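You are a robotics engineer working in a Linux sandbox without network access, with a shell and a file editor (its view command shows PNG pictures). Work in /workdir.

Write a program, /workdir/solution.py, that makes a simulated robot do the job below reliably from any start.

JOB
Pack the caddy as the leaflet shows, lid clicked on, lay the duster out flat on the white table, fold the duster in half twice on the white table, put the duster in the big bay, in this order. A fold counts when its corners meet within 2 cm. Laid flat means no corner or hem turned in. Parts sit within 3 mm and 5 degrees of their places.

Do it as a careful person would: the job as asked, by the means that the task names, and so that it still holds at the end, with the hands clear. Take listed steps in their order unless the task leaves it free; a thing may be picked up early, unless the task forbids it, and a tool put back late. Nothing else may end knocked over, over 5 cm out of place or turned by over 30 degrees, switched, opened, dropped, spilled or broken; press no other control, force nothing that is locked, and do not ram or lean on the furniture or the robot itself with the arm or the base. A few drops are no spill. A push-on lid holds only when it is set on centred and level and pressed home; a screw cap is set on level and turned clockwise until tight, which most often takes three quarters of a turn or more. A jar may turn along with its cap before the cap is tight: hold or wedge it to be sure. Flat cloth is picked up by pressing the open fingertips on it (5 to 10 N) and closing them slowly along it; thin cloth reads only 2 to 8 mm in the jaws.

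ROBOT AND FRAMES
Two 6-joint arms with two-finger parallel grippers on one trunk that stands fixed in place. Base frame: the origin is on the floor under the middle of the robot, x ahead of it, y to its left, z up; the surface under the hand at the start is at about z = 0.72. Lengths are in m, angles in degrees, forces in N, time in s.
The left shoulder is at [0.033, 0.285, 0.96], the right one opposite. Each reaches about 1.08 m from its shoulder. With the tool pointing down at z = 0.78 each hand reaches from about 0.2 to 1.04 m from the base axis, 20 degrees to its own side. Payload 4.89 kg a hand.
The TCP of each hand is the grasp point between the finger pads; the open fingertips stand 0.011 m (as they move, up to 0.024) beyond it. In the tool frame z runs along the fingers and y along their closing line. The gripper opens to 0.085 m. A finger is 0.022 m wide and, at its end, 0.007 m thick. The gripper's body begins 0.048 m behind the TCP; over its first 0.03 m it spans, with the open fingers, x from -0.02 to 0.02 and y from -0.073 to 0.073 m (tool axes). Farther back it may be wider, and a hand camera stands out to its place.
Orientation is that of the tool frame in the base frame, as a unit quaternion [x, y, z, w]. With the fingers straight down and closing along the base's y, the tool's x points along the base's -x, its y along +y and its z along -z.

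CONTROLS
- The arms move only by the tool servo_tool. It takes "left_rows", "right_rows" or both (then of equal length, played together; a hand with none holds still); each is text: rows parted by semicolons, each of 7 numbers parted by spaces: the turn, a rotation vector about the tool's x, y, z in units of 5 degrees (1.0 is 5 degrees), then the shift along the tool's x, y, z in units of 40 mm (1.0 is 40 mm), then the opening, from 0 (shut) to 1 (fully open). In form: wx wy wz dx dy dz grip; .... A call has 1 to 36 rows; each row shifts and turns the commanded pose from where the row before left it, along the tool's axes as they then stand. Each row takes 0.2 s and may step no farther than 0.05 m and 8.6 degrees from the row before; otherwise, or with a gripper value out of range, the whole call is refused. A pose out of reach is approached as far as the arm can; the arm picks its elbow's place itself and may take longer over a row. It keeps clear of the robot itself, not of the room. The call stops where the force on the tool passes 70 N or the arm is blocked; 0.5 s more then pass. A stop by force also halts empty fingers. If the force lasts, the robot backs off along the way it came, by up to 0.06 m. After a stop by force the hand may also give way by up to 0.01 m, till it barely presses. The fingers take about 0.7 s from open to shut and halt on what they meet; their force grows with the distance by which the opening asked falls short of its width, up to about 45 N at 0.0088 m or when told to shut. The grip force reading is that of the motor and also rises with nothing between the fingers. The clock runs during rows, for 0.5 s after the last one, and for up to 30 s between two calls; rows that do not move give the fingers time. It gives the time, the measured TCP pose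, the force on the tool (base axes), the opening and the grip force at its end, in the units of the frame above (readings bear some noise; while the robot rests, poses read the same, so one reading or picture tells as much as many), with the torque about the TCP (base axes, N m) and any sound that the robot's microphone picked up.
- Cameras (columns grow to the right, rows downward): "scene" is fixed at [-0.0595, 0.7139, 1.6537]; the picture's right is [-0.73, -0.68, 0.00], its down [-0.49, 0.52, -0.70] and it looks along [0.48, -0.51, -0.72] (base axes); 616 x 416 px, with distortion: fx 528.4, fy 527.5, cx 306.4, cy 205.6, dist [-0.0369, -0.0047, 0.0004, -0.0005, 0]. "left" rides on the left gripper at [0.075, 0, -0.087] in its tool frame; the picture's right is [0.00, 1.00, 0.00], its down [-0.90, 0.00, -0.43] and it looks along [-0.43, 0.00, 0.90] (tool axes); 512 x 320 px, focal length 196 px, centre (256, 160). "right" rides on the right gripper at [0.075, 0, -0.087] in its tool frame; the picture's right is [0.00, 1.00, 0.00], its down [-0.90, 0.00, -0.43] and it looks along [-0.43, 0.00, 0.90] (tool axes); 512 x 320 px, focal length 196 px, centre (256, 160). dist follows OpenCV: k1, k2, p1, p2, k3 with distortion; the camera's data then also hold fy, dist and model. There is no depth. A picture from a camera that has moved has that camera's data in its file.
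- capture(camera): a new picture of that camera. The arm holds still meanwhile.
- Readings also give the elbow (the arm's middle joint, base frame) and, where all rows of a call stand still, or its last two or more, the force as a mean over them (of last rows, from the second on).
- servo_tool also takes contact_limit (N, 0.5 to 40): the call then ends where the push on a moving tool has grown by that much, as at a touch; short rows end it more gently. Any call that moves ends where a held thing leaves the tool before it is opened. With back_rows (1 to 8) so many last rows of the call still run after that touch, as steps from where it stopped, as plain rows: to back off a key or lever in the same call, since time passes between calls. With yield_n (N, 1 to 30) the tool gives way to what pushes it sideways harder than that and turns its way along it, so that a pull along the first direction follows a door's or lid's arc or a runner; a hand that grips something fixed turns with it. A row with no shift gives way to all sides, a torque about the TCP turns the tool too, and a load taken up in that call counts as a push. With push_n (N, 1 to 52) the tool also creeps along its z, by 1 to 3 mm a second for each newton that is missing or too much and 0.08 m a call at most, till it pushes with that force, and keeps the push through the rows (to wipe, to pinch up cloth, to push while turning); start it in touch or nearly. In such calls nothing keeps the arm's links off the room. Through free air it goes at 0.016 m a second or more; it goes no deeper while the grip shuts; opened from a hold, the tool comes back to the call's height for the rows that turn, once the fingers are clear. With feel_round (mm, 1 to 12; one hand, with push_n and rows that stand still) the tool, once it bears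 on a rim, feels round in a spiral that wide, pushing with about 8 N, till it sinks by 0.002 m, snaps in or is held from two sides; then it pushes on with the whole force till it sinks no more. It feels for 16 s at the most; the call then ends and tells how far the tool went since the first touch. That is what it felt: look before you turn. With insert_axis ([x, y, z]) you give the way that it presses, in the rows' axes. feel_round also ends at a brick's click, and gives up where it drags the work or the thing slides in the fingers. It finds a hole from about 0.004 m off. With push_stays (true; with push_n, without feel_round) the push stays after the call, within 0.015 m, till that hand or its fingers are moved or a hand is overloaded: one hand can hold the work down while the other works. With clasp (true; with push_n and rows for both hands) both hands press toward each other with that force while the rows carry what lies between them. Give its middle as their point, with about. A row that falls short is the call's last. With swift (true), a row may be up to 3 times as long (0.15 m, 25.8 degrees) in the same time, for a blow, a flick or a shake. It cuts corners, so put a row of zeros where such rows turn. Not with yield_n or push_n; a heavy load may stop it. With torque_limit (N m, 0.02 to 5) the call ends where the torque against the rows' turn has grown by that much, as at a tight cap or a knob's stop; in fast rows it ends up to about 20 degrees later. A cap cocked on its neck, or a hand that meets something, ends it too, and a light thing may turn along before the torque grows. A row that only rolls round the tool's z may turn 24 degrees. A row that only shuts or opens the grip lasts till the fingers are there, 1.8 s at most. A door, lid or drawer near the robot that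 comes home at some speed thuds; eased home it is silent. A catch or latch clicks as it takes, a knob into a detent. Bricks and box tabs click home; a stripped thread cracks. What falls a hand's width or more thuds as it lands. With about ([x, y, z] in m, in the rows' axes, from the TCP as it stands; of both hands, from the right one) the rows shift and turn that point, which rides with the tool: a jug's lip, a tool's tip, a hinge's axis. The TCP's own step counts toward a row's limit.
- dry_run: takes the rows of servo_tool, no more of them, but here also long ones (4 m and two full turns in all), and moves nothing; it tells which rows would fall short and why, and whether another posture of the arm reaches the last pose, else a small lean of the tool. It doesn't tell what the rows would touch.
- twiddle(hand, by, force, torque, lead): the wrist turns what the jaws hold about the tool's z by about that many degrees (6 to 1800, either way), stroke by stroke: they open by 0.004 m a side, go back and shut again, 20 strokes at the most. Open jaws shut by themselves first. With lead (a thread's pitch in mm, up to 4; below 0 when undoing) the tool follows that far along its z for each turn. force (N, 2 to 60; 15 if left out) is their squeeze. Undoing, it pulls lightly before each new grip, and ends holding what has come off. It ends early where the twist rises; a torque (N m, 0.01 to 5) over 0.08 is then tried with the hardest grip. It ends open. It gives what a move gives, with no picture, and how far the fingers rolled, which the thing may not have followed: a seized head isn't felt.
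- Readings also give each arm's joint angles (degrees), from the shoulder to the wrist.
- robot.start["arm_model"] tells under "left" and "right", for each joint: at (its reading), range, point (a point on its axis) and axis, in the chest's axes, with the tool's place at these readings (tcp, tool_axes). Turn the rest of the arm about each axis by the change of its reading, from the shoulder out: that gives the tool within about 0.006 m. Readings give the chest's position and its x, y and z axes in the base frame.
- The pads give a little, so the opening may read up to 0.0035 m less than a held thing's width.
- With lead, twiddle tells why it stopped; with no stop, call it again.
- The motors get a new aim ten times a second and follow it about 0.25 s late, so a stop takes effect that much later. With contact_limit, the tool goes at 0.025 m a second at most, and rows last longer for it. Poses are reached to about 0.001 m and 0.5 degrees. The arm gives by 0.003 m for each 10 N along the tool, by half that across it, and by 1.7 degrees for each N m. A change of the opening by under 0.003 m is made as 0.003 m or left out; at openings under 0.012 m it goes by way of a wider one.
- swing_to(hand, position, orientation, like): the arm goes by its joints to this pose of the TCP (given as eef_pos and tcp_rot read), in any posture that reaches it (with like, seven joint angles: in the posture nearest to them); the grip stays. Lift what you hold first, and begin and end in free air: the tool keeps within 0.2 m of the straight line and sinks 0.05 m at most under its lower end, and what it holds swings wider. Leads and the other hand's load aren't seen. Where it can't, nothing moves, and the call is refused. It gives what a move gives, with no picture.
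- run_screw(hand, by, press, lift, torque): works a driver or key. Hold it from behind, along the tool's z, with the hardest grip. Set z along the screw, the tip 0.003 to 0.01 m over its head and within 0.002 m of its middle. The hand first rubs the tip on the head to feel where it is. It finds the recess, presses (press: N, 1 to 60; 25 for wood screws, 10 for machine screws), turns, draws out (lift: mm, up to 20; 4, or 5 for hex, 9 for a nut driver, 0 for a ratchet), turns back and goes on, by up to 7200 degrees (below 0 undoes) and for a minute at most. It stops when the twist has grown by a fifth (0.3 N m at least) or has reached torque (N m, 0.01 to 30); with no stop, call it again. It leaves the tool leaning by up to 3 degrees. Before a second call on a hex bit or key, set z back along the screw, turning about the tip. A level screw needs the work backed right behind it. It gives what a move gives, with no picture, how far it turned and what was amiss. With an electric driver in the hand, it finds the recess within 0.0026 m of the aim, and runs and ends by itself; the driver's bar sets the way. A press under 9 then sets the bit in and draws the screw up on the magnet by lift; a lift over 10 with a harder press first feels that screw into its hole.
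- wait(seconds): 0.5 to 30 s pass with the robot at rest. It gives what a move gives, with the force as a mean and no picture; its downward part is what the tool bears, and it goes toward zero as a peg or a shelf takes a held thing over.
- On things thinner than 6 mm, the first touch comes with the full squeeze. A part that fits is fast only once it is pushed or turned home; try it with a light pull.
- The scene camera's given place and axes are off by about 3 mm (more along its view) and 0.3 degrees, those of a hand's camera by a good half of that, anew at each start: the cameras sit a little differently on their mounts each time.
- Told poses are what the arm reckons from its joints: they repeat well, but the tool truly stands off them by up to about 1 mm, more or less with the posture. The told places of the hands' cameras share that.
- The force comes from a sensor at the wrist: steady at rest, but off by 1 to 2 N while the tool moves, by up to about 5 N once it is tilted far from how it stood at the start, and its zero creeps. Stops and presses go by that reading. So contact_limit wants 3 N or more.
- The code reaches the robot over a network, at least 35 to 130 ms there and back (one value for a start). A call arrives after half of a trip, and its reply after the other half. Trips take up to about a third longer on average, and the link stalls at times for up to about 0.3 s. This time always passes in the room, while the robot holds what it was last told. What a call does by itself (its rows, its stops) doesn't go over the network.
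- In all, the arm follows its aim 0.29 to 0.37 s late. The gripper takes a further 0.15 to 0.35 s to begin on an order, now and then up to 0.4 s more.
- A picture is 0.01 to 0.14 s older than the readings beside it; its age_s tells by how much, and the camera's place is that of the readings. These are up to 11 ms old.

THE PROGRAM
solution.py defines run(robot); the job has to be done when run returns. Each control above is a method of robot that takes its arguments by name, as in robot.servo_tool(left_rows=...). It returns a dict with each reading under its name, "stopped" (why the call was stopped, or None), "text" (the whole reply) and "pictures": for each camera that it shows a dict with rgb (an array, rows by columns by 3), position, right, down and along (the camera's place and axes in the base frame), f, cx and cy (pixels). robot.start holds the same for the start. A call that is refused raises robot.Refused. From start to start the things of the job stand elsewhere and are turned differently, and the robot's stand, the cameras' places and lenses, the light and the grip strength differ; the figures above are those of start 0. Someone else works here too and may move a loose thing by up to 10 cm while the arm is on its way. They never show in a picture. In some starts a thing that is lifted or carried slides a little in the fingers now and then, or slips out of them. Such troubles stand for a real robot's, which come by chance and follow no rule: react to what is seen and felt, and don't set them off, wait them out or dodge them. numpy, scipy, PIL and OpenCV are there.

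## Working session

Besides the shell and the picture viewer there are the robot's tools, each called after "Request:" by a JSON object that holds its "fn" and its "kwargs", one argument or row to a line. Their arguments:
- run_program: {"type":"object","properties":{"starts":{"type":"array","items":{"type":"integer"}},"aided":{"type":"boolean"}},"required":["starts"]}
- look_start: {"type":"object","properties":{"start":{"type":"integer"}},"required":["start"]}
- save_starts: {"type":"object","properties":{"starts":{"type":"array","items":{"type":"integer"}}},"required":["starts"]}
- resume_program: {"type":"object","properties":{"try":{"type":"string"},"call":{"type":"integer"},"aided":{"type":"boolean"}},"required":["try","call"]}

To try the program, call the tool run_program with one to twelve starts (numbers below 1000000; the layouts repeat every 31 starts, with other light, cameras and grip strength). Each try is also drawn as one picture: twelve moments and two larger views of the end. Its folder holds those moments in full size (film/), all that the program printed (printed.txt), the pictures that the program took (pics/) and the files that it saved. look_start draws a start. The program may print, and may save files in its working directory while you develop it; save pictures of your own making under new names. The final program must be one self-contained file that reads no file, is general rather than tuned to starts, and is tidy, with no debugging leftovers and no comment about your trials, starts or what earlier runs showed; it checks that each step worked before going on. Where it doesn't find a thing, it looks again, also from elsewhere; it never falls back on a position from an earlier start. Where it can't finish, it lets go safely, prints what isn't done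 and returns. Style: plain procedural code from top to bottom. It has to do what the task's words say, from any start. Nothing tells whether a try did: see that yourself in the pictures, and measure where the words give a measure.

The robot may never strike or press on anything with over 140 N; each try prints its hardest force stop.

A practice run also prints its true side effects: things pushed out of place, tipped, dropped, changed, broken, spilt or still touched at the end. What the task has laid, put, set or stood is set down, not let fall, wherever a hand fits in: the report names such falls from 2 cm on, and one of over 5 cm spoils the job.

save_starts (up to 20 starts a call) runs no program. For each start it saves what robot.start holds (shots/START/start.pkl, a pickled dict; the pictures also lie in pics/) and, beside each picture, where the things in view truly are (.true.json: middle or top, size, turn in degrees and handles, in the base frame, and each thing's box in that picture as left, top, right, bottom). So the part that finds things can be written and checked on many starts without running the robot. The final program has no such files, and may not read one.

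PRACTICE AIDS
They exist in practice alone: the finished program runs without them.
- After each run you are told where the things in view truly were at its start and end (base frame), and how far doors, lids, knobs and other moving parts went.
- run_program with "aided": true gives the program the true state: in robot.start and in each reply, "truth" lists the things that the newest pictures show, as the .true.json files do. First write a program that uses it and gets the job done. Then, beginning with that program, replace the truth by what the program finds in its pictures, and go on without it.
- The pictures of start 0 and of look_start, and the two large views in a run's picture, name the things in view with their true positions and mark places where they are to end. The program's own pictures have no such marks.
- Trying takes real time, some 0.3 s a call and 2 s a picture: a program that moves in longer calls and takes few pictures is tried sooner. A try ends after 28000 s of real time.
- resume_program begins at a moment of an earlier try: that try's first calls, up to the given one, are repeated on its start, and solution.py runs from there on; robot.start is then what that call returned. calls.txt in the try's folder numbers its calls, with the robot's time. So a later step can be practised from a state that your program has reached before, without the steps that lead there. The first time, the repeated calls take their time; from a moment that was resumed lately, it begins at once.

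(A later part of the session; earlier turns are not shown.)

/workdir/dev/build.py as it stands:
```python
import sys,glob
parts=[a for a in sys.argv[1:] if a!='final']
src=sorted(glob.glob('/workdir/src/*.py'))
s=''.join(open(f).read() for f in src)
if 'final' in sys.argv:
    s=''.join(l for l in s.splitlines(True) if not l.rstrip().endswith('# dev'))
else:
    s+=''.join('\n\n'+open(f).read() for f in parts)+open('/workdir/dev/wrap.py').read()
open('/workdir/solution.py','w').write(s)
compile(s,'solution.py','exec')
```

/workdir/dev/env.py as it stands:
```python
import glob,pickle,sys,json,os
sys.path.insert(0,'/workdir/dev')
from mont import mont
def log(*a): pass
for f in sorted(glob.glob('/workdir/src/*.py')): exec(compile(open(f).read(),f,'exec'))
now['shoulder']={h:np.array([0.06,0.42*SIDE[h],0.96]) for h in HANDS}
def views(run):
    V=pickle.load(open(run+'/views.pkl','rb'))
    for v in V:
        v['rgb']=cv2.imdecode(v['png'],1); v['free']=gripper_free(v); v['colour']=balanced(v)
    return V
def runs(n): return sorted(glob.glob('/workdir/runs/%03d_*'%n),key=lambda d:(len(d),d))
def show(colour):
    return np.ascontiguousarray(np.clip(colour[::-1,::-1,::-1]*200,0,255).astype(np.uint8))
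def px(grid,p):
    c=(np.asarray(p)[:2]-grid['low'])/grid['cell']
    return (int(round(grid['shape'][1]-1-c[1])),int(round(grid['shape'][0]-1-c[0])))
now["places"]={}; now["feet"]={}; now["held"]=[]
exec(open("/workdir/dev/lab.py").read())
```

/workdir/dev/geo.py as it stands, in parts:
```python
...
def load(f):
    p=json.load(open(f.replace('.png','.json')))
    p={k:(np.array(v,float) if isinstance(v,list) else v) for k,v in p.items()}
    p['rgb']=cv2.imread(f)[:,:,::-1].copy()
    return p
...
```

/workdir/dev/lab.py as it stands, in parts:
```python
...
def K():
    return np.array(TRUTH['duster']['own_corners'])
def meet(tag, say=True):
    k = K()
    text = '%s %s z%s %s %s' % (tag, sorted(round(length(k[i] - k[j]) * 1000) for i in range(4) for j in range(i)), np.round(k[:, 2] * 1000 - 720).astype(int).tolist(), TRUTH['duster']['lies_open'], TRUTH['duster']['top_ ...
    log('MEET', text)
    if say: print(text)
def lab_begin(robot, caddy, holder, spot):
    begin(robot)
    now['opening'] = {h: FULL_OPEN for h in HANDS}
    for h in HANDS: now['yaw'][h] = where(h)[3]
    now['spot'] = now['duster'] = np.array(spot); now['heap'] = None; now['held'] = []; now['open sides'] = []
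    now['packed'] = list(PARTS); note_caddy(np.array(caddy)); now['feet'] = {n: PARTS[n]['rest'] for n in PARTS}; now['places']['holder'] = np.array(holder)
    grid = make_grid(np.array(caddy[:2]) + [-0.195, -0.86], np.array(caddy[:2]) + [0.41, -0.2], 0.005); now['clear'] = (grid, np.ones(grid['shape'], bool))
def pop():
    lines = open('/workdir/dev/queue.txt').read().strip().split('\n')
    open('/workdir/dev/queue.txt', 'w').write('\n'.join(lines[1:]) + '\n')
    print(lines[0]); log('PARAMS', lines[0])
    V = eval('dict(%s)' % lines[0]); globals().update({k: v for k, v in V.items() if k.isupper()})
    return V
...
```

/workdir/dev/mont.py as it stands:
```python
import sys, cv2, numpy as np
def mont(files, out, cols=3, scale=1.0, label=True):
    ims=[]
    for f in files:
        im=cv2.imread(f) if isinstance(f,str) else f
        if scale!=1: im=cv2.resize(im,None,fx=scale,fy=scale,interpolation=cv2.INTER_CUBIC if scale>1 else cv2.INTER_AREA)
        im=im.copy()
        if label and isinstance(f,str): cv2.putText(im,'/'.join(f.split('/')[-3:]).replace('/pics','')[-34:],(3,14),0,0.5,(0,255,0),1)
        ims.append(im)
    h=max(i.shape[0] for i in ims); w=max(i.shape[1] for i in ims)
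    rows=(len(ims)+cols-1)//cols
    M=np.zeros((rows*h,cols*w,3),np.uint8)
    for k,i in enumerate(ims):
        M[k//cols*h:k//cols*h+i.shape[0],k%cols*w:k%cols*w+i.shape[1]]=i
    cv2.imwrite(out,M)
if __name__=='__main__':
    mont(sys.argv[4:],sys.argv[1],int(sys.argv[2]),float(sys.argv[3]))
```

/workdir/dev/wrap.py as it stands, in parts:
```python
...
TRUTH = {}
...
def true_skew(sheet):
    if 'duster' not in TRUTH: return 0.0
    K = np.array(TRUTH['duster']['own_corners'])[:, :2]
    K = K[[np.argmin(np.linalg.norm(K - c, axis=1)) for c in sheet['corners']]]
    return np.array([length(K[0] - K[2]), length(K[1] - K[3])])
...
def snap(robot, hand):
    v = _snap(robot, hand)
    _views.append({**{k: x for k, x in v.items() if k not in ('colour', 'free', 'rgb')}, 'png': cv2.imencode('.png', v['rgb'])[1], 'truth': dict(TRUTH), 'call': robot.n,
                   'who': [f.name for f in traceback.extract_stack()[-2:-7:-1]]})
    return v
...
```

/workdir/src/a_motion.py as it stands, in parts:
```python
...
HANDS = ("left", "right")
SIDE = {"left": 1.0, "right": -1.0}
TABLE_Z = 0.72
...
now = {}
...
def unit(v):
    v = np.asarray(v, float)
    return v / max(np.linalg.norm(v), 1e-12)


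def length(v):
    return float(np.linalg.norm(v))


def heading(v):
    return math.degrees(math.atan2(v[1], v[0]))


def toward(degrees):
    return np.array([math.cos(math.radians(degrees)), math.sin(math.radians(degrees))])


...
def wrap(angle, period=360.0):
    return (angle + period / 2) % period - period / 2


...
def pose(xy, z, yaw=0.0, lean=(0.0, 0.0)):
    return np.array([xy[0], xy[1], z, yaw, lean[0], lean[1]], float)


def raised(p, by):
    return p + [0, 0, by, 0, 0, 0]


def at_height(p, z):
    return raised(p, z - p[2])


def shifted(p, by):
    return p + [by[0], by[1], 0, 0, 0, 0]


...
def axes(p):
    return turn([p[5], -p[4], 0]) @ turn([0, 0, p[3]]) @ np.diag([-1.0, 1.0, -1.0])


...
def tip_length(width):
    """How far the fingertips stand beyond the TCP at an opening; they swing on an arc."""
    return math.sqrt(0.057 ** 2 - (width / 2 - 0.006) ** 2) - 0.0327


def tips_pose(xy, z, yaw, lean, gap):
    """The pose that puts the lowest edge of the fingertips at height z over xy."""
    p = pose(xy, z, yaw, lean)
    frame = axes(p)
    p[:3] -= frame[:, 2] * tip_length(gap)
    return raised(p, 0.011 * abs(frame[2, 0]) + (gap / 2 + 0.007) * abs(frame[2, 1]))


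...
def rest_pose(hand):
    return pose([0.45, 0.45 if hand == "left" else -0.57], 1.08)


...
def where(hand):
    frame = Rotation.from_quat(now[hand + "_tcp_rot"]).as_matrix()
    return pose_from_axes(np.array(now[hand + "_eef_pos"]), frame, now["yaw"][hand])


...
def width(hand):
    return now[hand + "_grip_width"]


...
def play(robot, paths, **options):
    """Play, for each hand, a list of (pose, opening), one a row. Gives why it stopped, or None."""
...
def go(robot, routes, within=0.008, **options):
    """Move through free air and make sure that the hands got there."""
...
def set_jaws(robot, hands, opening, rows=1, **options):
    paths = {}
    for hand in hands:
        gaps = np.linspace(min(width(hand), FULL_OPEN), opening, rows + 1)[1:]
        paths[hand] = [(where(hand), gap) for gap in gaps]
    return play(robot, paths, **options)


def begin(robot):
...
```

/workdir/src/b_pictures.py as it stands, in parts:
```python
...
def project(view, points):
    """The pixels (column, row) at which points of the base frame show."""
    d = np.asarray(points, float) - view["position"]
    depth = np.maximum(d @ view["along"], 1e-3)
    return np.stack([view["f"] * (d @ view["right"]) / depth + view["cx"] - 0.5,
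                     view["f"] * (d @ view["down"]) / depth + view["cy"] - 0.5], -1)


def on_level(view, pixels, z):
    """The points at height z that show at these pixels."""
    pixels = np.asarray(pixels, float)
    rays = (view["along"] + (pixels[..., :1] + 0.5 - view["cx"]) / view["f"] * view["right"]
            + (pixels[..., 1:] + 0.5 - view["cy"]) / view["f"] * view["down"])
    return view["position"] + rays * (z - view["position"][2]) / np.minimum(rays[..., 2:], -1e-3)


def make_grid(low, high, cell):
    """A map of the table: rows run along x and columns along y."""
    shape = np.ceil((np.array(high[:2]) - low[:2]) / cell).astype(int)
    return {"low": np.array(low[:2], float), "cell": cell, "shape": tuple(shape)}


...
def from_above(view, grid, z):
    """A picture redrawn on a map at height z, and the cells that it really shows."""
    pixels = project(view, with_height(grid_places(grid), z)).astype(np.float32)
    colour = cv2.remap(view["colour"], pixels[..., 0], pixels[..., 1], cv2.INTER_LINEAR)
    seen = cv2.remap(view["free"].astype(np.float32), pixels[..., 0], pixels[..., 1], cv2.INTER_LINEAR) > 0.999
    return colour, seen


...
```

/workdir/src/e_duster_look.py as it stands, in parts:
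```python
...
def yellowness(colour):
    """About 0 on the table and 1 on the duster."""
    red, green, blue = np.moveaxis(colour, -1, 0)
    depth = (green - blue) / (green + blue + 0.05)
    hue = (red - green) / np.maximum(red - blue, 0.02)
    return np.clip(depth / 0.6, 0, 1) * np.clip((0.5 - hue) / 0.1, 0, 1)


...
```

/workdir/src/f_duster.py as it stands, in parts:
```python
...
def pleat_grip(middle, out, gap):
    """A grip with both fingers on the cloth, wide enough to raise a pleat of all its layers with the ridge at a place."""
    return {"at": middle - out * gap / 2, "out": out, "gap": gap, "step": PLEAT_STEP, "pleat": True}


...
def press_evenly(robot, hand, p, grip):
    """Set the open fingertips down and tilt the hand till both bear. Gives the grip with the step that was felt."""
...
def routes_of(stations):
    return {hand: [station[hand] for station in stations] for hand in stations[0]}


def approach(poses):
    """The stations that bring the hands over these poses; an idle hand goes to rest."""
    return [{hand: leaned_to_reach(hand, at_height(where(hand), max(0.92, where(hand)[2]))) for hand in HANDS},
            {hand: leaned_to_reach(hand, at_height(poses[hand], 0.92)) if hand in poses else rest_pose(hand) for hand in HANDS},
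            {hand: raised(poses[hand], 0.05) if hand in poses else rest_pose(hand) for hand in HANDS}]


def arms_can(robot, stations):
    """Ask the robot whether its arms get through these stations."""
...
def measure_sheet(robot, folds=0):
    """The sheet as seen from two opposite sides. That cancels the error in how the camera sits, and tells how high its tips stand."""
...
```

View /workdir/view/a.png

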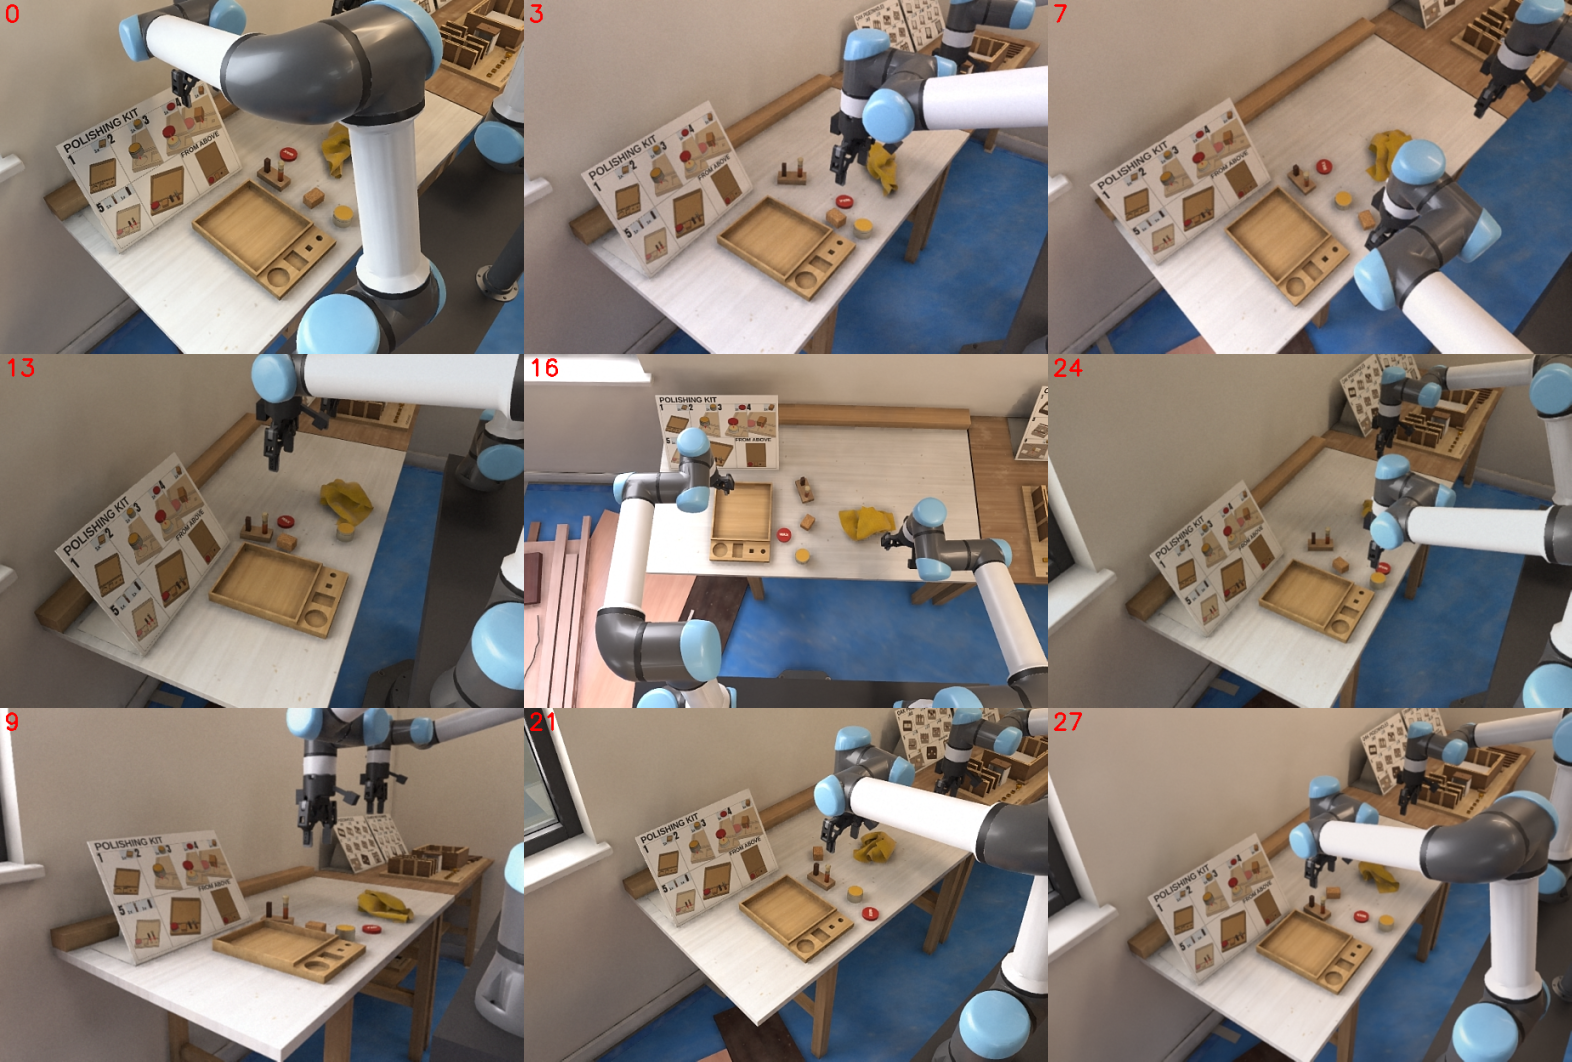

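```bash
cd /workdir; cp src/f_duster.py dev/f_066.py
cat > dev/x21.py <<'E'
def finger_pose(point, yaw, lean, gap, side):
    """The pose that has the inner edge of one fingertip at a point; side picks the finger along the tool's y."""
    p = pose(point, point[2], yaw, lean)
    p[:3] -= axes(p) @ [0.0, side * gap / 2, tip_length(gap)]
    return p

def shove(robot, hand, start, yaw, legs, gap=0.07):
    """Press the open fingertips on the folded duster and slide it over the table by these shifts and turns."""
    p = tips_pose(start, TABLE_Z + 0.008, yaw, (0.0, 0.0), gap)
    go(robot, routes_of(approach({hand: p})), 0.02, opening=gap)
    press_evenly(robot, hand, p, dict(pleat_grip(start, toward(yaw + 90), gap), push=SHOVE_PUSH))
    for shift, spin in legs:
        count = math.ceil(max(length(shift) / 0.012, abs(spin) / 6)) + 1
        play(robot, {hand: [(where(hand) + np.array([*shift, 0, spin, 0, 0]) * share, gap) for share in np.linspace(0, 1, count + 1)[1:]]}, push_n=SHOVE_PUSH, push_stays=True)
    go(robot, {hand: raised(where(hand), 0.05)}, 0.03)

def say(tag):
    k = K(); o = now.setdefault('order', np.lexsort((k[:, 2], k[:, 1] > k[:, 1].mean())))
    print('%-6s' % tag, ' '.join('(%d %d %d)' % tuple(np.round(q * 1000 - [0, 0, 720])) for q in k[o]), 'top', TRUTH['duster']['top_z'], 'w %.1f' % (width('right') * 1000), now['clock'])

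def side_look(robot, target):
    p = pose(np.array(target) + [0.0, 0.23], 0.84, 90.0, (0.0, -35.0))
    go(robot, {'left': [at_height(p, 1.0), p]}, 0.03)

def run(robot):
    global SHOVE_PUSH
    V = pop(); SHOVE_PUSH = V.get('push', 6)
    lab_begin(robot, [0.558, 0.26, 0.0], [0.7, 0.102, 0.0], [0.575, -0.1555]); edge = now['edge'] = 0.363; now['spine'] = toward(0)
    now['duster'] = np.array([0.6, -0.155]); say('start')
    for e in (0.21, 0.26, 0.31, 0.36, 0.45):
        row = ''
        for hand, ys in (('right', (0.05, -0.05, -0.15, -0.25)), ('left', (-0.05, -0.15, -0.25))):
            for y in ys:
                for lean in (45, 30):
                    p = finger_pose([e - 0.05, y, TABLE_Z - 0.03], 90.0 if hand == 'right' else -90.0, (lean, 0), 0.07, -SIDE[hand])
                    q = shifted(p, [0.045, 0])
                    row += 'Y' if arms_can(robot, [{hand: at_height(q, 0.95)}, {hand: p}, {hand: q}]) else '-'
                row += ' '
            row += '| '
        if not V.get('dry'): break
        print(e, row)
    sheet = pickle.load(open('/workdir/dev/sheet319.pkl', 'rb'))
    c = sheet['corners']; i = int(np.argmax(sheet['sides'])); along = wrap(heading(c[i - 3] - c[i] + c[i - 2] - c[i - 1]) - 90, 180)
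    shove(robot, 'right', sheet['middle'], along, [(np.zeros(2), 90 - along)]); say('turned')
    now['duster'] = sheet['middle']; sheet = measure_sheet(robot, 1)
    c = sheet['corners']; near = c[np.argsort(c[:, 0])[:2]].mean(0); far = c[np.argsort(c[:, 0])[2:]].mean(0); L = length(far - near); way = unit(far - near)
    print('length', round(L, 4), 'heading', round(heading(way), 1), sheet['sides'].round(4))
    over = V.get('over', 0.02)
    shove(robot, 'right', near + way * 0.07, heading(way), [(np.array([edge - over - near[0], 0.0]), -heading(way))]); say('over')
    now['duster'] = np.array([edge + 0.145, near[1]]); sheet = measure_sheet(robot, 1)
    c = sheet['corners']; N = c[np.argsort(c[:, 0])[:2]]; F = c[np.argsort(c[:, 0])[2:]]; N = N[np.argsort(N[:, 1])]; F = F[np.argsort(F[:, 1])]
    print(N.round(4).tolist(), F.round(4).tolist())
    inset, lean, rise, gap = V.get('inset', 0.05), V.get('lean', 45), V.get('rise', 0.005), 0.07
    y = N[0, 1] + inset; at = lambda u, z, g=gap: finger_pose([edge + u, y, TABLE_Z + z], 90.0, (lean, 0), g, 1)
    go(robot, {'right': [at_height(at(-0.05, 0.03), 0.95), at(-0.05, 0.03), at(-0.045, -0.028)]}, opening=gap)
    snap(robot, 'right')
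    go(robot, {'right': [at(-0.005, -0.028), at(-0.005, rise)]}, speed=0.06, rest=1); say('under'); snap(robot, 'right')
    gaps = np.linspace(gap, 0.0, 13)
    play(robot, {'right': [(at(-0.005, rise, a), b) for a, b in zip(gaps, [*gaps[1:], 0.0])]}); set_jaws(robot, ['right'], 0.0); say('held'); snap(robot, 'right')
    bite = L - (F[0, 0] + (F[1, 0] - F[0, 0]) * inset / 0.165 - (edge - 0.005)); print('bite', round(bite, 4))
    end = F[0] + unit(F[1] - F[0]) * inset - [bite + V.get('short', 0.0), 0.0]; start = np.array([edge - 0.005, y]); H = V.get('H', 0.08); last = V.get('last', -35)
    route = [finger_pose([*(start + (end - start) * s), TABLE_Z + z], 90.0, (l, 0), 0.0, 1) for s, z, l in
             ((0.05, 0.035, lean), (0.25, H, lean * 0.5), (0.55, H, last * 0.5), (0.85, H * 0.55, last), (1.0, 0.012, last))]
    for a, b in ((0, 2), (2, 4), (4, 5)):
        go(robot, {'right': route[a:b]}, speed=0.08); say('arc'); snap(robot, 'right')
    out = lambda u, z, g: finger_pose([end[0] + u, end[1], TABLE_Z + z], 90.0, (last, 0), g, -1)
    gaps = np.linspace(0, 0.024, 5)
    play(robot, {'right': [(out(0.001, 0.0115, a), b) for a, b in zip(gaps, [*gaps[1:], 0.024])]}); say('open'); snap(robot, 'right')
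    go(robot, {'right': [out(bite + 0.012, 0.011, 0.024), out(bite + 0.03, 0.06, 0.024)]}, speed=0.06); say('off'); snap(robot, 'right')
    meet('fold2'); now['duster'] = F.mean(0) - [0.083, 0]; measure_sheet(robot, 2)
E
echo "dry=1" > dev/queue.txt; python3 dev/build.py dev/lab.py dev/x21.py
```

```text
(no output)
```

Request:
{"fn": "resume_program", "kwargs": {
  "try": "057_start319",
  "call": 145,
  "aided": true
}}

```text
start 319: the program ran to its end; ended at 330 s after 90 calls; force stops 0; side effects: none; picture: runs/066_start319/film.png
truly, at the start (base frame, m): little wax tin middle [0.486, 0.102, 0.736], turned -165.0 degrees; cork block middle [0.57, 0.108, 0.735], turned -82.0 degrees; dark filler stick middle [0.724, 0.11, 0.755], turned -72.0 degrees; wax brush middle [0.676, 0.094, 0.767], turned -72.0 degrees; red wax lid middle [0.455, -0.005, 0.725], turned 49.0 degrees; duster middle [0.515, -0.21, 0.745], its own corners [[0.58, -0.203, 0.721], [0.567, -0.315, 0.721], [0.559, -0.193, 0.783], [0.431, -0.117, 0.721]], 23% lying open; white table top [0.667, -0.01, 0.72], turned -90.0 degrees; big bay top [0.594, 0.26, 0.725], turned -90.0 degrees; caddy leaflet middle [0.873, 0.328, 0.853], turned -89.0 degrees; polishing caddy middle [0.558, 0.26, 0.734], turned -90.0 degrees; brush holder middle [0.7, 0.102, 0.73], turned -72.0 degrees
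truly, at the end (base frame, m): little wax tin middle [0.486, 0.102, 0.736], turned -165.0 degrees; cork block middle [0.57, 0.108, 0.735], turned -82.0 degrees; dark filler stick middle [0.724, 0.11, 0.755], turned -72.0 degrees; wax brush middle [0.676, 0.094, 0.767], turned -72.0 degrees; red wax lid middle [0.459, -0.004, 0.725], turned 54.0 degrees; duster middle [0.509, -0.149, 0.721], its own corners [[0.673, -0.23, 0.721], [0.342, -0.223, 0.715], [0.342, -0.223, 0.712], [0.678, -0.229, 0.721]], 52% lying open; white table top [0.667, -0.01, 0.72], turned -90.0 degrees; big bay top [0.594, 0.26, 0.725], turned -90.0 degrees; polishing caddy middle [0.558, 0.26, 0.734], turned -90.0 degrees
dry=1
start  (521 -322 1) (523 -326 1) (521 12 1) (522 11 2) top 0.728 w 85.1 275.0
0.21 -- -- -- -- | -- -- -- | 
0.26 -- -- -- -- | -- -- -- | 
0.31 -Y -Y -Y -- | -Y -Y -- | 
0.36 -Y -Y -Y -- | -Y YY -- | 
0.45 -Y -Y -Y -Y | -Y YY -Y | 
turned (758 -252 1) (763 -251 1) (429 -217 1) (431 -217 2) top 0.727 w 70.3 290.5
length 0.3228 heading -5.5 [0.3221 0.1579 0.3236 0.1591]
over   (673 -230 1) (678 -229 1) (342 -223 -8) (342 -223 -5) top 0.727 w 70.3 314.9
[[0.3492, -0.2232], [0.3438, -0.0636]] [[0.6696, -0.2269], [0.6722, -0.0693]]
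<run_path>.Trouble: the arm did not get where it was sent
```

```bash
cd /workdir; grep " dry " runs/066_start319/log.txt | sed -n '1,2p;15,16p;29,32p;43,50p;57,64p' | cut -c1-250; tail -22 runs/066_start319/log.txt | grep "^#" | tail -3 | cut -c1-420; python3 - <<'E'
import pickle
s=pickle.load(open('/workdir/shots/0/start.pkl','rb'))
for j in s['arm_model']['right']['joints'] if 'joints' in s['arm_model']['right'] else s['arm_model']['right'].items(): print(j)
E
```

```text
#1 dry right hand would fall short: row 2, 3, 4, 5 (row 2: the arm would meet the robot's body; short by 0.005 m and 0.0 degrees; no clear posture reaches the last pose from here)
#2 dry right hand would fall short: row 3, 4, 5 (row 3: the arm would meet the robot's body; short by 0.114 m and 0.0 degrees; no clear posture reaches the last pose from here)
#15 dry right hand would fall short: row 3, 4, 5 (row 3: the arm would meet the robot's body; short by 0.101 m and 0.0 degrees; no clear posture reaches the last pose from here; it does with the tool turned by [0.0, 15.0, 0.0] degrees about the base 
#16 dry right hand would fall short: row 3, 4, 5 (row 3: the arm would meet the robot's body; short by 0.081 m and 0.0 degrees; another posture of the arm reaches the last pose)
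#29 dry right hand would fall short: row 3 (row 3: the arm would meet the robot's body; short by 0.014 m and 0.0 degrees; another posture of the arm reaches the last pose)
#30 dry every row is in reach
#31 dry right hand would fall short: row 3, 4, 5 (row 3: the arm would meet the robot's body; short by 0.014 m and 0.0 degrees; no clear posture reaches the last pose from here; it does with the tool turned by [-11.0, 0.0, -11.0] degrees about the ba
#32 dry every row is in reach
#43 dry right hand would fall short: row 4, 5 (row 4: the arm would meet the robot's body; short by 0.004 m and 0.0 degrees; no clear posture reaches the last pose from here; it does with the tool turned by [-11.0, 0.0, -11.0] degrees about the base 
#44 dry every row is in reach
#45 dry right hand would fall short: row 3, 4, 5 (row 3: the arm would meet the robot's body; short by 0.008 m and 0.0 degrees; no clear posture reaches the last pose from here; it does with the tool turned by [-11.0, 0.0, -11.0] degrees about the ba
#46 dry every row is in reach
#47 dry right hand would fall short: row 3, 4, 5 (row 3: the arm would meet the robot's body; short by 0.028 m and 0.0 degrees; no clear posture reaches the last pose from here; it does with the tool turned by [-7.0, 11.0, -8.0] degrees about the bas
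#48 dry every row is in reach
#49 dry right hand would fall short: row 1, 2, 3, 4, 5 (row 1: the arm would meet the robot's body; short by 0.01 m and 5.0 degrees; another posture of the arm reaches the last pose)
#50 dry right hand would fall short: row 2, 3, 4, 5 (row 2: the arm would meet the robot's body; short by 0.049 m and 0.0 degrees; no clear posture reaches the last pose from here; it does with the tool turned by [0.0, -15.0, 0.0] degrees about the b
#57 dry right hand would fall short: row 3 (row 3: the arm would meet the robot's body; short by 0.006 m and 0.0 degrees; another posture of the arm reaches the last pose)
#58 dry every row is in reach
#59 dry right hand would fall short: row 3, 4 (row 3: the arm would meet the robot's body; short by 0.017 m and 0.0 degrees; another posture of the arm reaches the last pose)
#60 dry every row is in reach
#61 dry right hand would fall short: row 3, 4, 5 (row 3: the arm would meet the robot's body; short by 0.027 m and 0.0 degrees; another posture of the arm reaches the last pose)
#62 dry every row is in reach
#63 dry right hand would fall short: row 3, 4, 5 (row 3: the arm would meet the robot's body; short by 0.062 m and 0.0 degrees; another posture of the arm reaches the last pose)
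#64 dry every row is in reach
#88 capture 3 right overhead<look_at_duster<measure_sheet [[0.673, -0.23, 0.721], [0.342, -0.223, 0.715], [0.342, -0.223, 0.712], [0.678, -0.229, 0.721]] 0.52 0.727
#89 328.7    R12[0.3271 -0.1733 0.7894|90.1 44.9 0.2] F[0.7, 0.4, 0.0] w0.0703
#90 329.6    R3[0.3273 -0.1731 0.7891|90.1 44.9 0.2] F[0.6, 0.5, -0.3] w0.0703
('at', [-2.68, 3.02, 0.0, 101.1, 104.16, 90.01, -2.69])
('range', [[-170.0, 170.0], [-95.0, 112.0], [0.0, 0.0], [2.0, 164.0], [-66.0, 273.0], [-170.0, 170.0], [-175.0, 175.0]])
('point', [[0.06, -0.42, 0.0], [0.0665, -0.2822, 0.0], [0.0665, -0.2822, 0.0], [0.0827, -0.4141, 0.4244], [0.4624, -0.4319, 0.3287], [0.4684, -0.305, 0.3287], [0.5683, -0.3097, 0.2288]])
('axis', [[0.0, 0.0, 1.0], [0.0468, 0.9989, 0.0], [0.0, 0.0, 0.0], [0.0468, 0.9989, 0.0], [-0.0468, -0.9989, 0.0], [-0.9989, 0.0468, -0.0005], [0.0005, -0.0002, -1.0]])
('slides', [False, False, False, False, False, False, False])
('tcp', [0.5684, -0.3097, 0.0867])
('tool_axes', [[-1.0, 0.0, -0.0005], [0.0, 1.0, -0.0002], [0.0005, -0.0002, -1.0]])
```

```bash
cd /workdir; echo "lean=30" > dev/queue.txt; head -3 runs/066_start319/calls.txt | cut -c1-150; tail -4 runs/066_start319/calls.txt | cut -c1-150
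```

```text
1 2.7 s servo_tool
2 2.8 s capture
3 5.1 s servo_tool
232 325.6 s servo_tool
233 325.6 s capture
234 328.7 s servo_tool
235 329.6 s servo_tool
```

Request:
{"fn": "resume_program", "kwargs": {
  "try": "057_start319",
  "call": 145,
  "aided": true
}}

```text
start 319: the program ran to its end; ended at 359 s after 53 calls; force stops 0; side effects: none; picture: runs/067_start319/film.png
truly, at the start (base frame, m): little wax tin middle [0.486, 0.102, 0.736], turned -165.0 degrees; cork block middle [0.57, 0.108, 0.735], turned -82.0 degrees; dark filler stick middle [0.724, 0.11, 0.755], turned -72.0 degrees; wax brush middle [0.676, 0.094, 0.767], turned -72.0 degrees; red wax lid middle [0.455, -0.005, 0.725], turned 49.0 degrees; duster middle [0.515, -0.21, 0.745], its own corners [[0.58, -0.203, 0.721], [0.567, -0.315, 0.721], [0.559, -0.193, 0.783], [0.431, -0.117, 0.721]], 23% lying open; white table top [0.667, -0.01, 0.72], turned -90.0 degrees; big bay top [0.594, 0.26, 0.725], turned -90.0 degrees; caddy leaflet middle [0.873, 0.328, 0.853], turned -89.0 degrees; polishing caddy middle [0.558, 0.26, 0.734], turned -90.0 degrees; brush holder middle [0.7, 0.102, 0.73], turned -72.0 degrees
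truly, at the end (base frame, m): little wax tin middle [0.486, 0.102, 0.736], turned -165.0 degrees; cork block middle [0.57, 0.108, 0.735], turned -82.0 degrees; dark filler stick middle [0.724, 0.11, 0.755], turned -72.0 degrees; wax brush middle [0.676, 0.094, 0.767], turned -72.0 degrees; red wax lid middle [0.459, -0.004, 0.725], turned 54.0 degrees; duster middle [0.599, -0.15, 0.723], its own corners [[0.668, -0.232, 0.721], [0.686, -0.225, 0.721], [0.685, -0.226, 0.725], [0.672, -0.231, 0.721]], 27% lying open; white table top [0.667, -0.01, 0.72], turned -90.0 degrees; big bay top [0.594, 0.26, 0.725], turned -90.0 degrees; brush holder middle [0.7, 0.102, 0.73], turned -72.0 degrees; polishing caddy middle [0.558, 0.26, 0.734], turned -90.0 degrees
lean=30
start  (521 -322 1) (523 -326 1) (521 12 1) (522 11 2) top 0.728 w 85.1 275.0
turned (759 -248 1) (764 -247 1) (430 -219 1) (431 -219 2) top 0.727 w 70.3 287.9
length 0.3229 heading -4.6 [0.3224 0.1583 0.3235 0.1592]
over   (673 -230 1) (678 -229 1) (343 -225 -8) (342 -225 -5) top 0.727 w 70.3 312.3
[[0.3494, -0.2253], [0.3434, -0.0653]] [[0.6697, -0.2269], [0.672, -0.0696]]
under  (673 -230 1) (678 -229 1) (343 -223 15) (344 -222 16) top 0.745 w 70.3 328.8
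held   (669 -232 1) (674 -230 1) (341 -222 20) (344 -221 21) top 0.745 w 2.8 333.1
bite 0.0105
arc    (667 -232 1) (672 -231 1) (426 -225 96) (434 -224 98) top 0.818 w 2.0 335.7
arc    (667 -232 1) (672 -231 1) (631 -226 57) (636 -223 52) top 0.78 w 2.0 339.5
arc    (668 -232 1) (672 -231 1) (680 -224 24) (683 -221 21) top 0.749 w 2.0 341.3
open   (668 -232 1) (672 -231 1) (678 -224 26) (679 -223 24) top 0.751 w 24.1 343.1
off    (668 -232 1) (672 -231 1) (685 -226 5) (686 -225 1) top 0.738 w 24.1 345.5
fold2 [4, 4, 14, 15, 18, 19] z[1, 1, 5, 1] 0.27 0.738
```

```bash
cd /workdir/dev; cat > vr.py <<'E'
from env import *
V=views(sys.argv[1] if '/' in sys.argv[1] else runs(int(sys.argv[1]))[0]); a=int(sys.argv[2]); b=int(sys.argv[3]) if len(sys.argv)>3 else len(V)
ims=[]
for i,v in list(enumerate(V))[a:b]:
    im=np.ascontiguousarray(v['rgb'][...,::-1]); cv2.putText(im,'%d %s'%(i,v['who'][0]),(3,18),0,0.6,(0,0,255),2); ims.append(im)
mont(ims,'/workdir/view/a.png',3,1.0)
E
python3 vr.py 67 2
```

```text
(no output)
```

View /workdir/view/a.png

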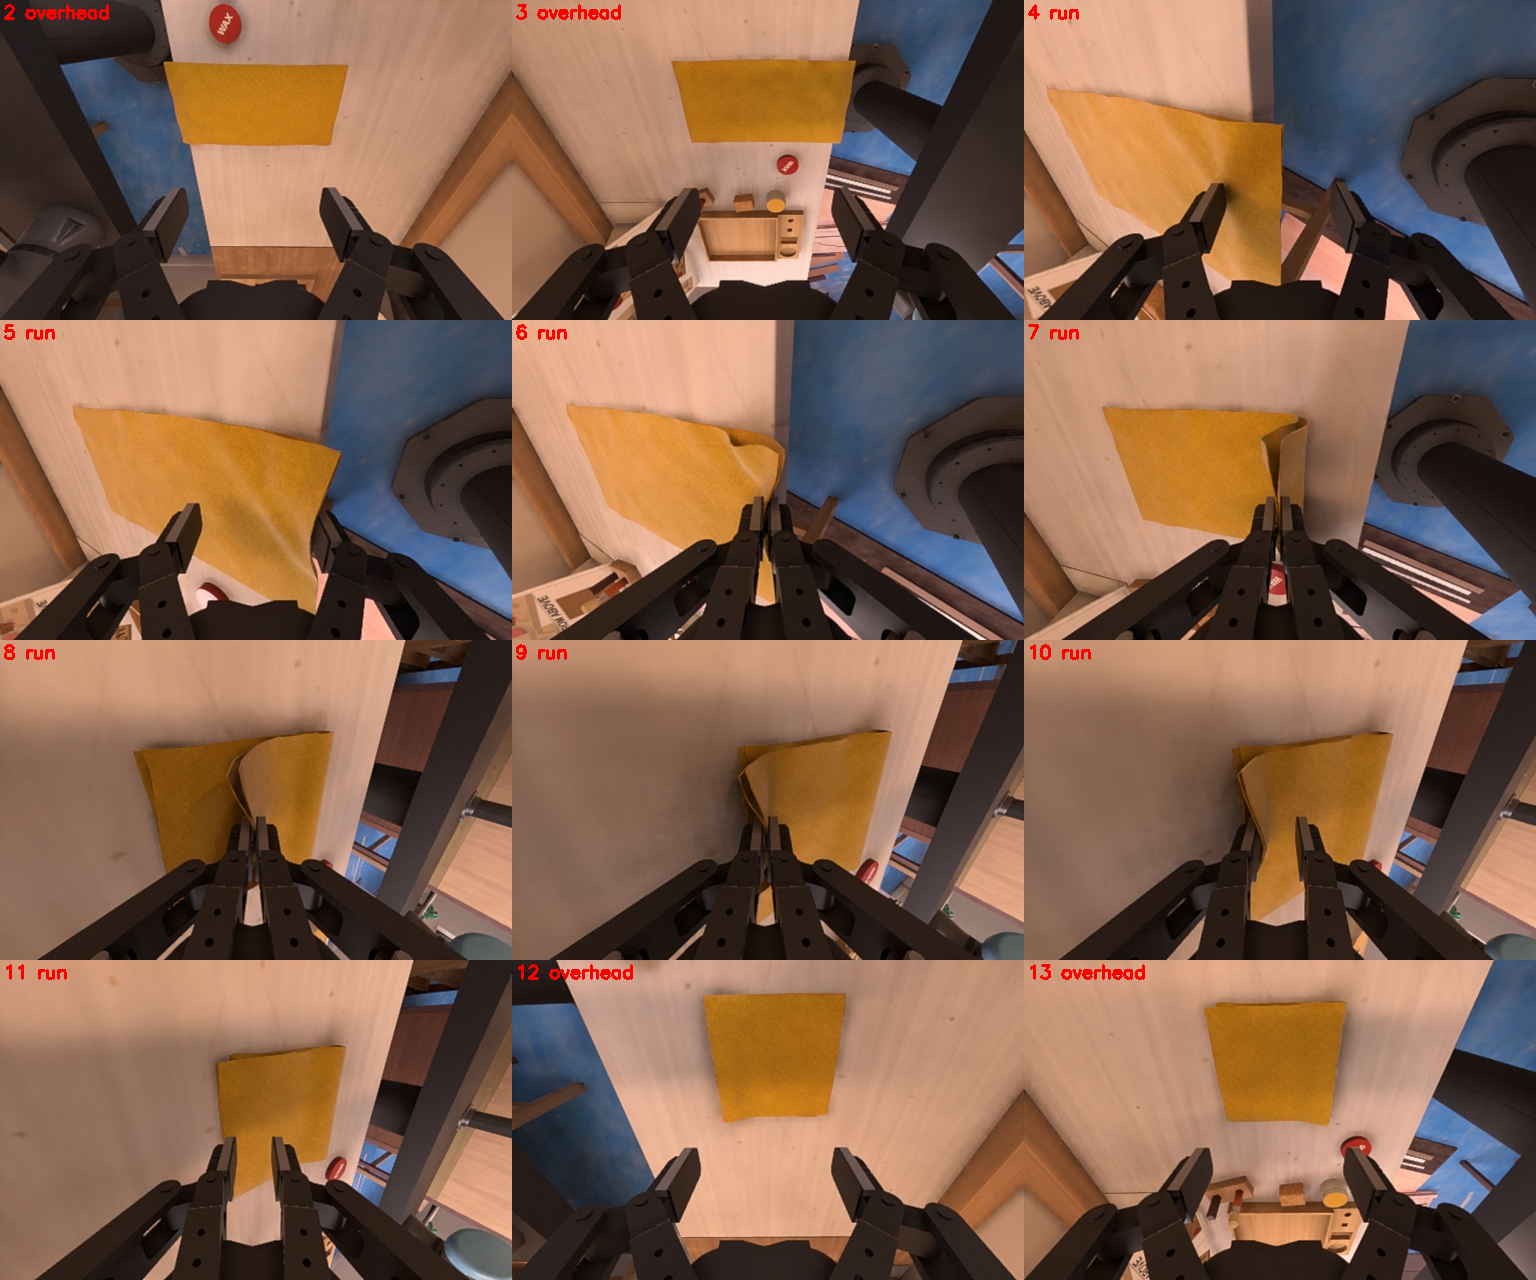

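```bash
cd /workdir; cd dev; cat > t.py <<'E'
from env import *
V=views(runs(67)[0]); ims=[]
for i in (3,7,8,9,11,12):
    v=V[i]; k=np.array(v['truth']['duster']['own_corners']); c=k[0,:2]
    g=make_grid(c-[0.05,0.03],c+[0.04,0.06],0.0002)
    col=from_above(v,g,0.7215)[0]; im=show(col)
    m=(yellowness(col)>0.4).astype(np.uint8)[::-1,::-1].copy()
    cv2.drawContours(im,cv2.findContours(m,cv2.RETR_EXTERNAL,cv2.CHAIN_APPROX_NONE)[0],-1,(255,0,0),1)
    for q in k: cv2.circle(im,px(g,on_level(v,project(v,q),0.7215)),4,(0,0,255),1)
    cv2.putText(im,str(i),(2,20),0,0.7,(0,0,0),2); ims.append(im)
mont(ims,'/workdir/view/a.png',3,1.0)
print(V[3]['truth']['duster'])
E
python3 t.py
```

```text
{'name': 'duster', 'centre': [0.509, -0.149, 0.721], 'corners': [[0.342, -0.225, 0.715], [0.678, -0.229, 0.721], [0.676, -0.064, 0.721], [0.343, -0.06, 0.721]], 'top_z': 0.727, 'own_corners': [[0.673, -0.23, 0.721], [0.342, -0.225, 0.715], [0.343, -0.225, 0.712], [0.678, -0.229, 0.721]], 'lies_open': 0.53}
```

View /workdir/view/a.png

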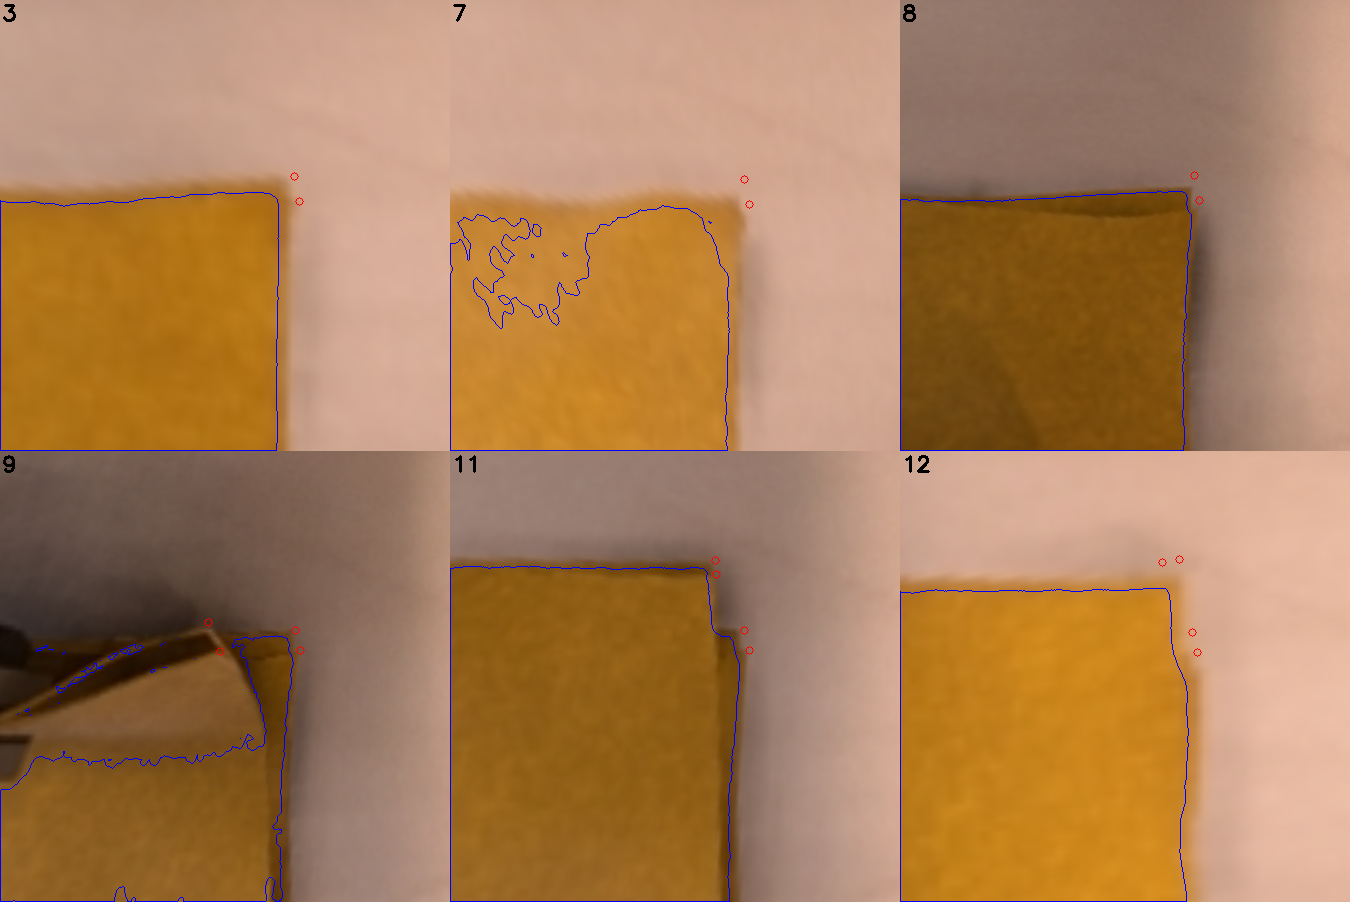

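```bash
cd /workdir; cat > dev/x22.py <<'E'
def finger_pose(point, yaw, lean, gap, side):
    p = pose(point, point[2], yaw, lean)
    p[:3] -= axes(p) @ [0.0, side * gap / 2, tip_length(gap)]
    return p
def run(robot):
    begin(robot)
    go(robot, {h: rest_pose(h) for h in HANDS}, 0.03)
    for y in (0.0, -0.1, -0.2):
        print('upright y', y, [''.join('Y' if arms_can(robot, [{'right': tips_pose((0.4, y), 0.9, 90.0, (0, 0), 0.0)}, {'right': tips_pose((0.4, y), z, 90.0, (0, 0), 0.0)}, {'right': tips_pose((x, y), z, 90.0, (0, 0), 0.0)}]) else '-' for x in (0.14, 0.17, 0.2, 0.23, 0.26)) for z in (0.66, 0.7, 0.73, 0.77)])
    for e in (0.213, 0.31, 0.36):
      for hand, yaw in (('right', 90.0), ('right', -90.0), ('left', -90.0)):
        row = ''
        for y in (0.0, -0.07, -0.14, -0.21, -0.28):
            for lean in (30, 22, 14):
                side = 1 if yaw > 0 else -1
                p = finger_pose([e - 0.022, y, TABLE_Z - 0.022], yaw, (lean, 0), 0.07, side); q = finger_pose([e - 0.005, y, TABLE_Z + 0.005], yaw, (lean, 0), 0.0, side)
                row += 'Y' if arms_can(robot, [{hand: shifted(at_height(q, 0.9), [0.1, 0])}, {hand: p}, {hand: q}]) else '-'
            row += ' '
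        print(e, hand, yaw, row)
E
python3 dev/build.py dev/lab.py dev/x22.py
```

```text
(no output)
```

Request:
{"fn": "run_program", "kwargs": {
  "starts": [0],
  "aided": true
}}

```text
start 0: the program ran to its end; ended at 20 s after 196 calls; force stops 0; side effects: none; picture: runs/068_start0/film.png
truly, at the start (base frame, m): little wax tin middle [0.292, 0.03, 0.736], turned 120.0 degrees; cork block middle [0.388, 0.03, 0.735], turned -6.0 degrees; dark filler stick middle [0.547, 0.043, 0.755], turned -90.0 degrees; wax brush middle [0.497, 0.043, 0.767], turned -90.0 degrees; red wax lid middle [0.557, -0.062, 0.725], turned 7.0 degrees; duster middle [0.465, -0.225, 0.744], its own corners [[0.506, -0.272, 0.721], [0.454, -0.365, 0.721], [0.537, -0.259, 0.735], [0.399, -0.083, 0.721]], 21% lying open; white table top [0.517, -0.06, 0.72], turned -90.0 degrees; big bay top [0.444, 0.21, 0.725], turned -90.0 degrees; caddy leaflet middle [0.718, 0.281, 0.853], turned -91.0 degrees; brush holder middle [0.522, 0.043, 0.73], turned -90.0 degrees; polishing caddy middle [0.408, 0.21, 0.734], turned -90.0 degrees
truly, at the end (base frame, m): little wax tin middle [0.292, 0.03, 0.736], turned 120.0 degrees; cork block middle [0.388, 0.03, 0.735], turned -6.0 degrees; dark filler stick middle [0.547, 0.043, 0.755], turned -90.0 degrees; wax brush middle [0.497, 0.043, 0.767], turned -90.0 degrees; red wax lid middle [0.557, -0.062, 0.725], turned 7.0 degrees; duster middle [0.465, -0.225, 0.744], its own corners [[0.506, -0.272, 0.721], [0.454, -0.365, 0.721], [0.537, -0.259, 0.735], [0.399, -0.083, 0.721]], 21% lying open; white table top [0.517, -0.06, 0.72], turned -90.0 degrees; big bay top [0.444, 0.21, 0.725], turned -90.0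 degrees; caddy leaflet middle [0.718, 0.281, 0.853], turned -91.0 degrees; polishing caddy middle [0.408, 0.21, 0.734], turned -90.0 degrees; upright divider middle [0.453, -0.875, 0.768], turned -90.0 degrees
upright y 0.0 ['----Y', '----Y', '----Y', '---YY']
upright y -0.1 ['----Y', '----Y', '----Y', '---YY']
upright y -0.2 ['----Y', '----Y', '----Y', '---YY']
0.213 right 90.0 --- --- --- --- --- 
0.213 right -90.0 --- --- --- --- --- 
0.213 left -90.0 --- --- --- --- --- 
0.31 right 90.0 YYY YYY YYY --- --- 
0.31 right -90.0 YYY YYY YYY --- --- 
0.31 left -90.0 YYY YYY YYY --Y --- 
0.36 right 90.0 YYY YYY YYY YYY --- 
0.36 right -90.0 YYY YYY YYY YYY --- 
0.36 left -90.0 YYY YYY YYY -YY --Y
```

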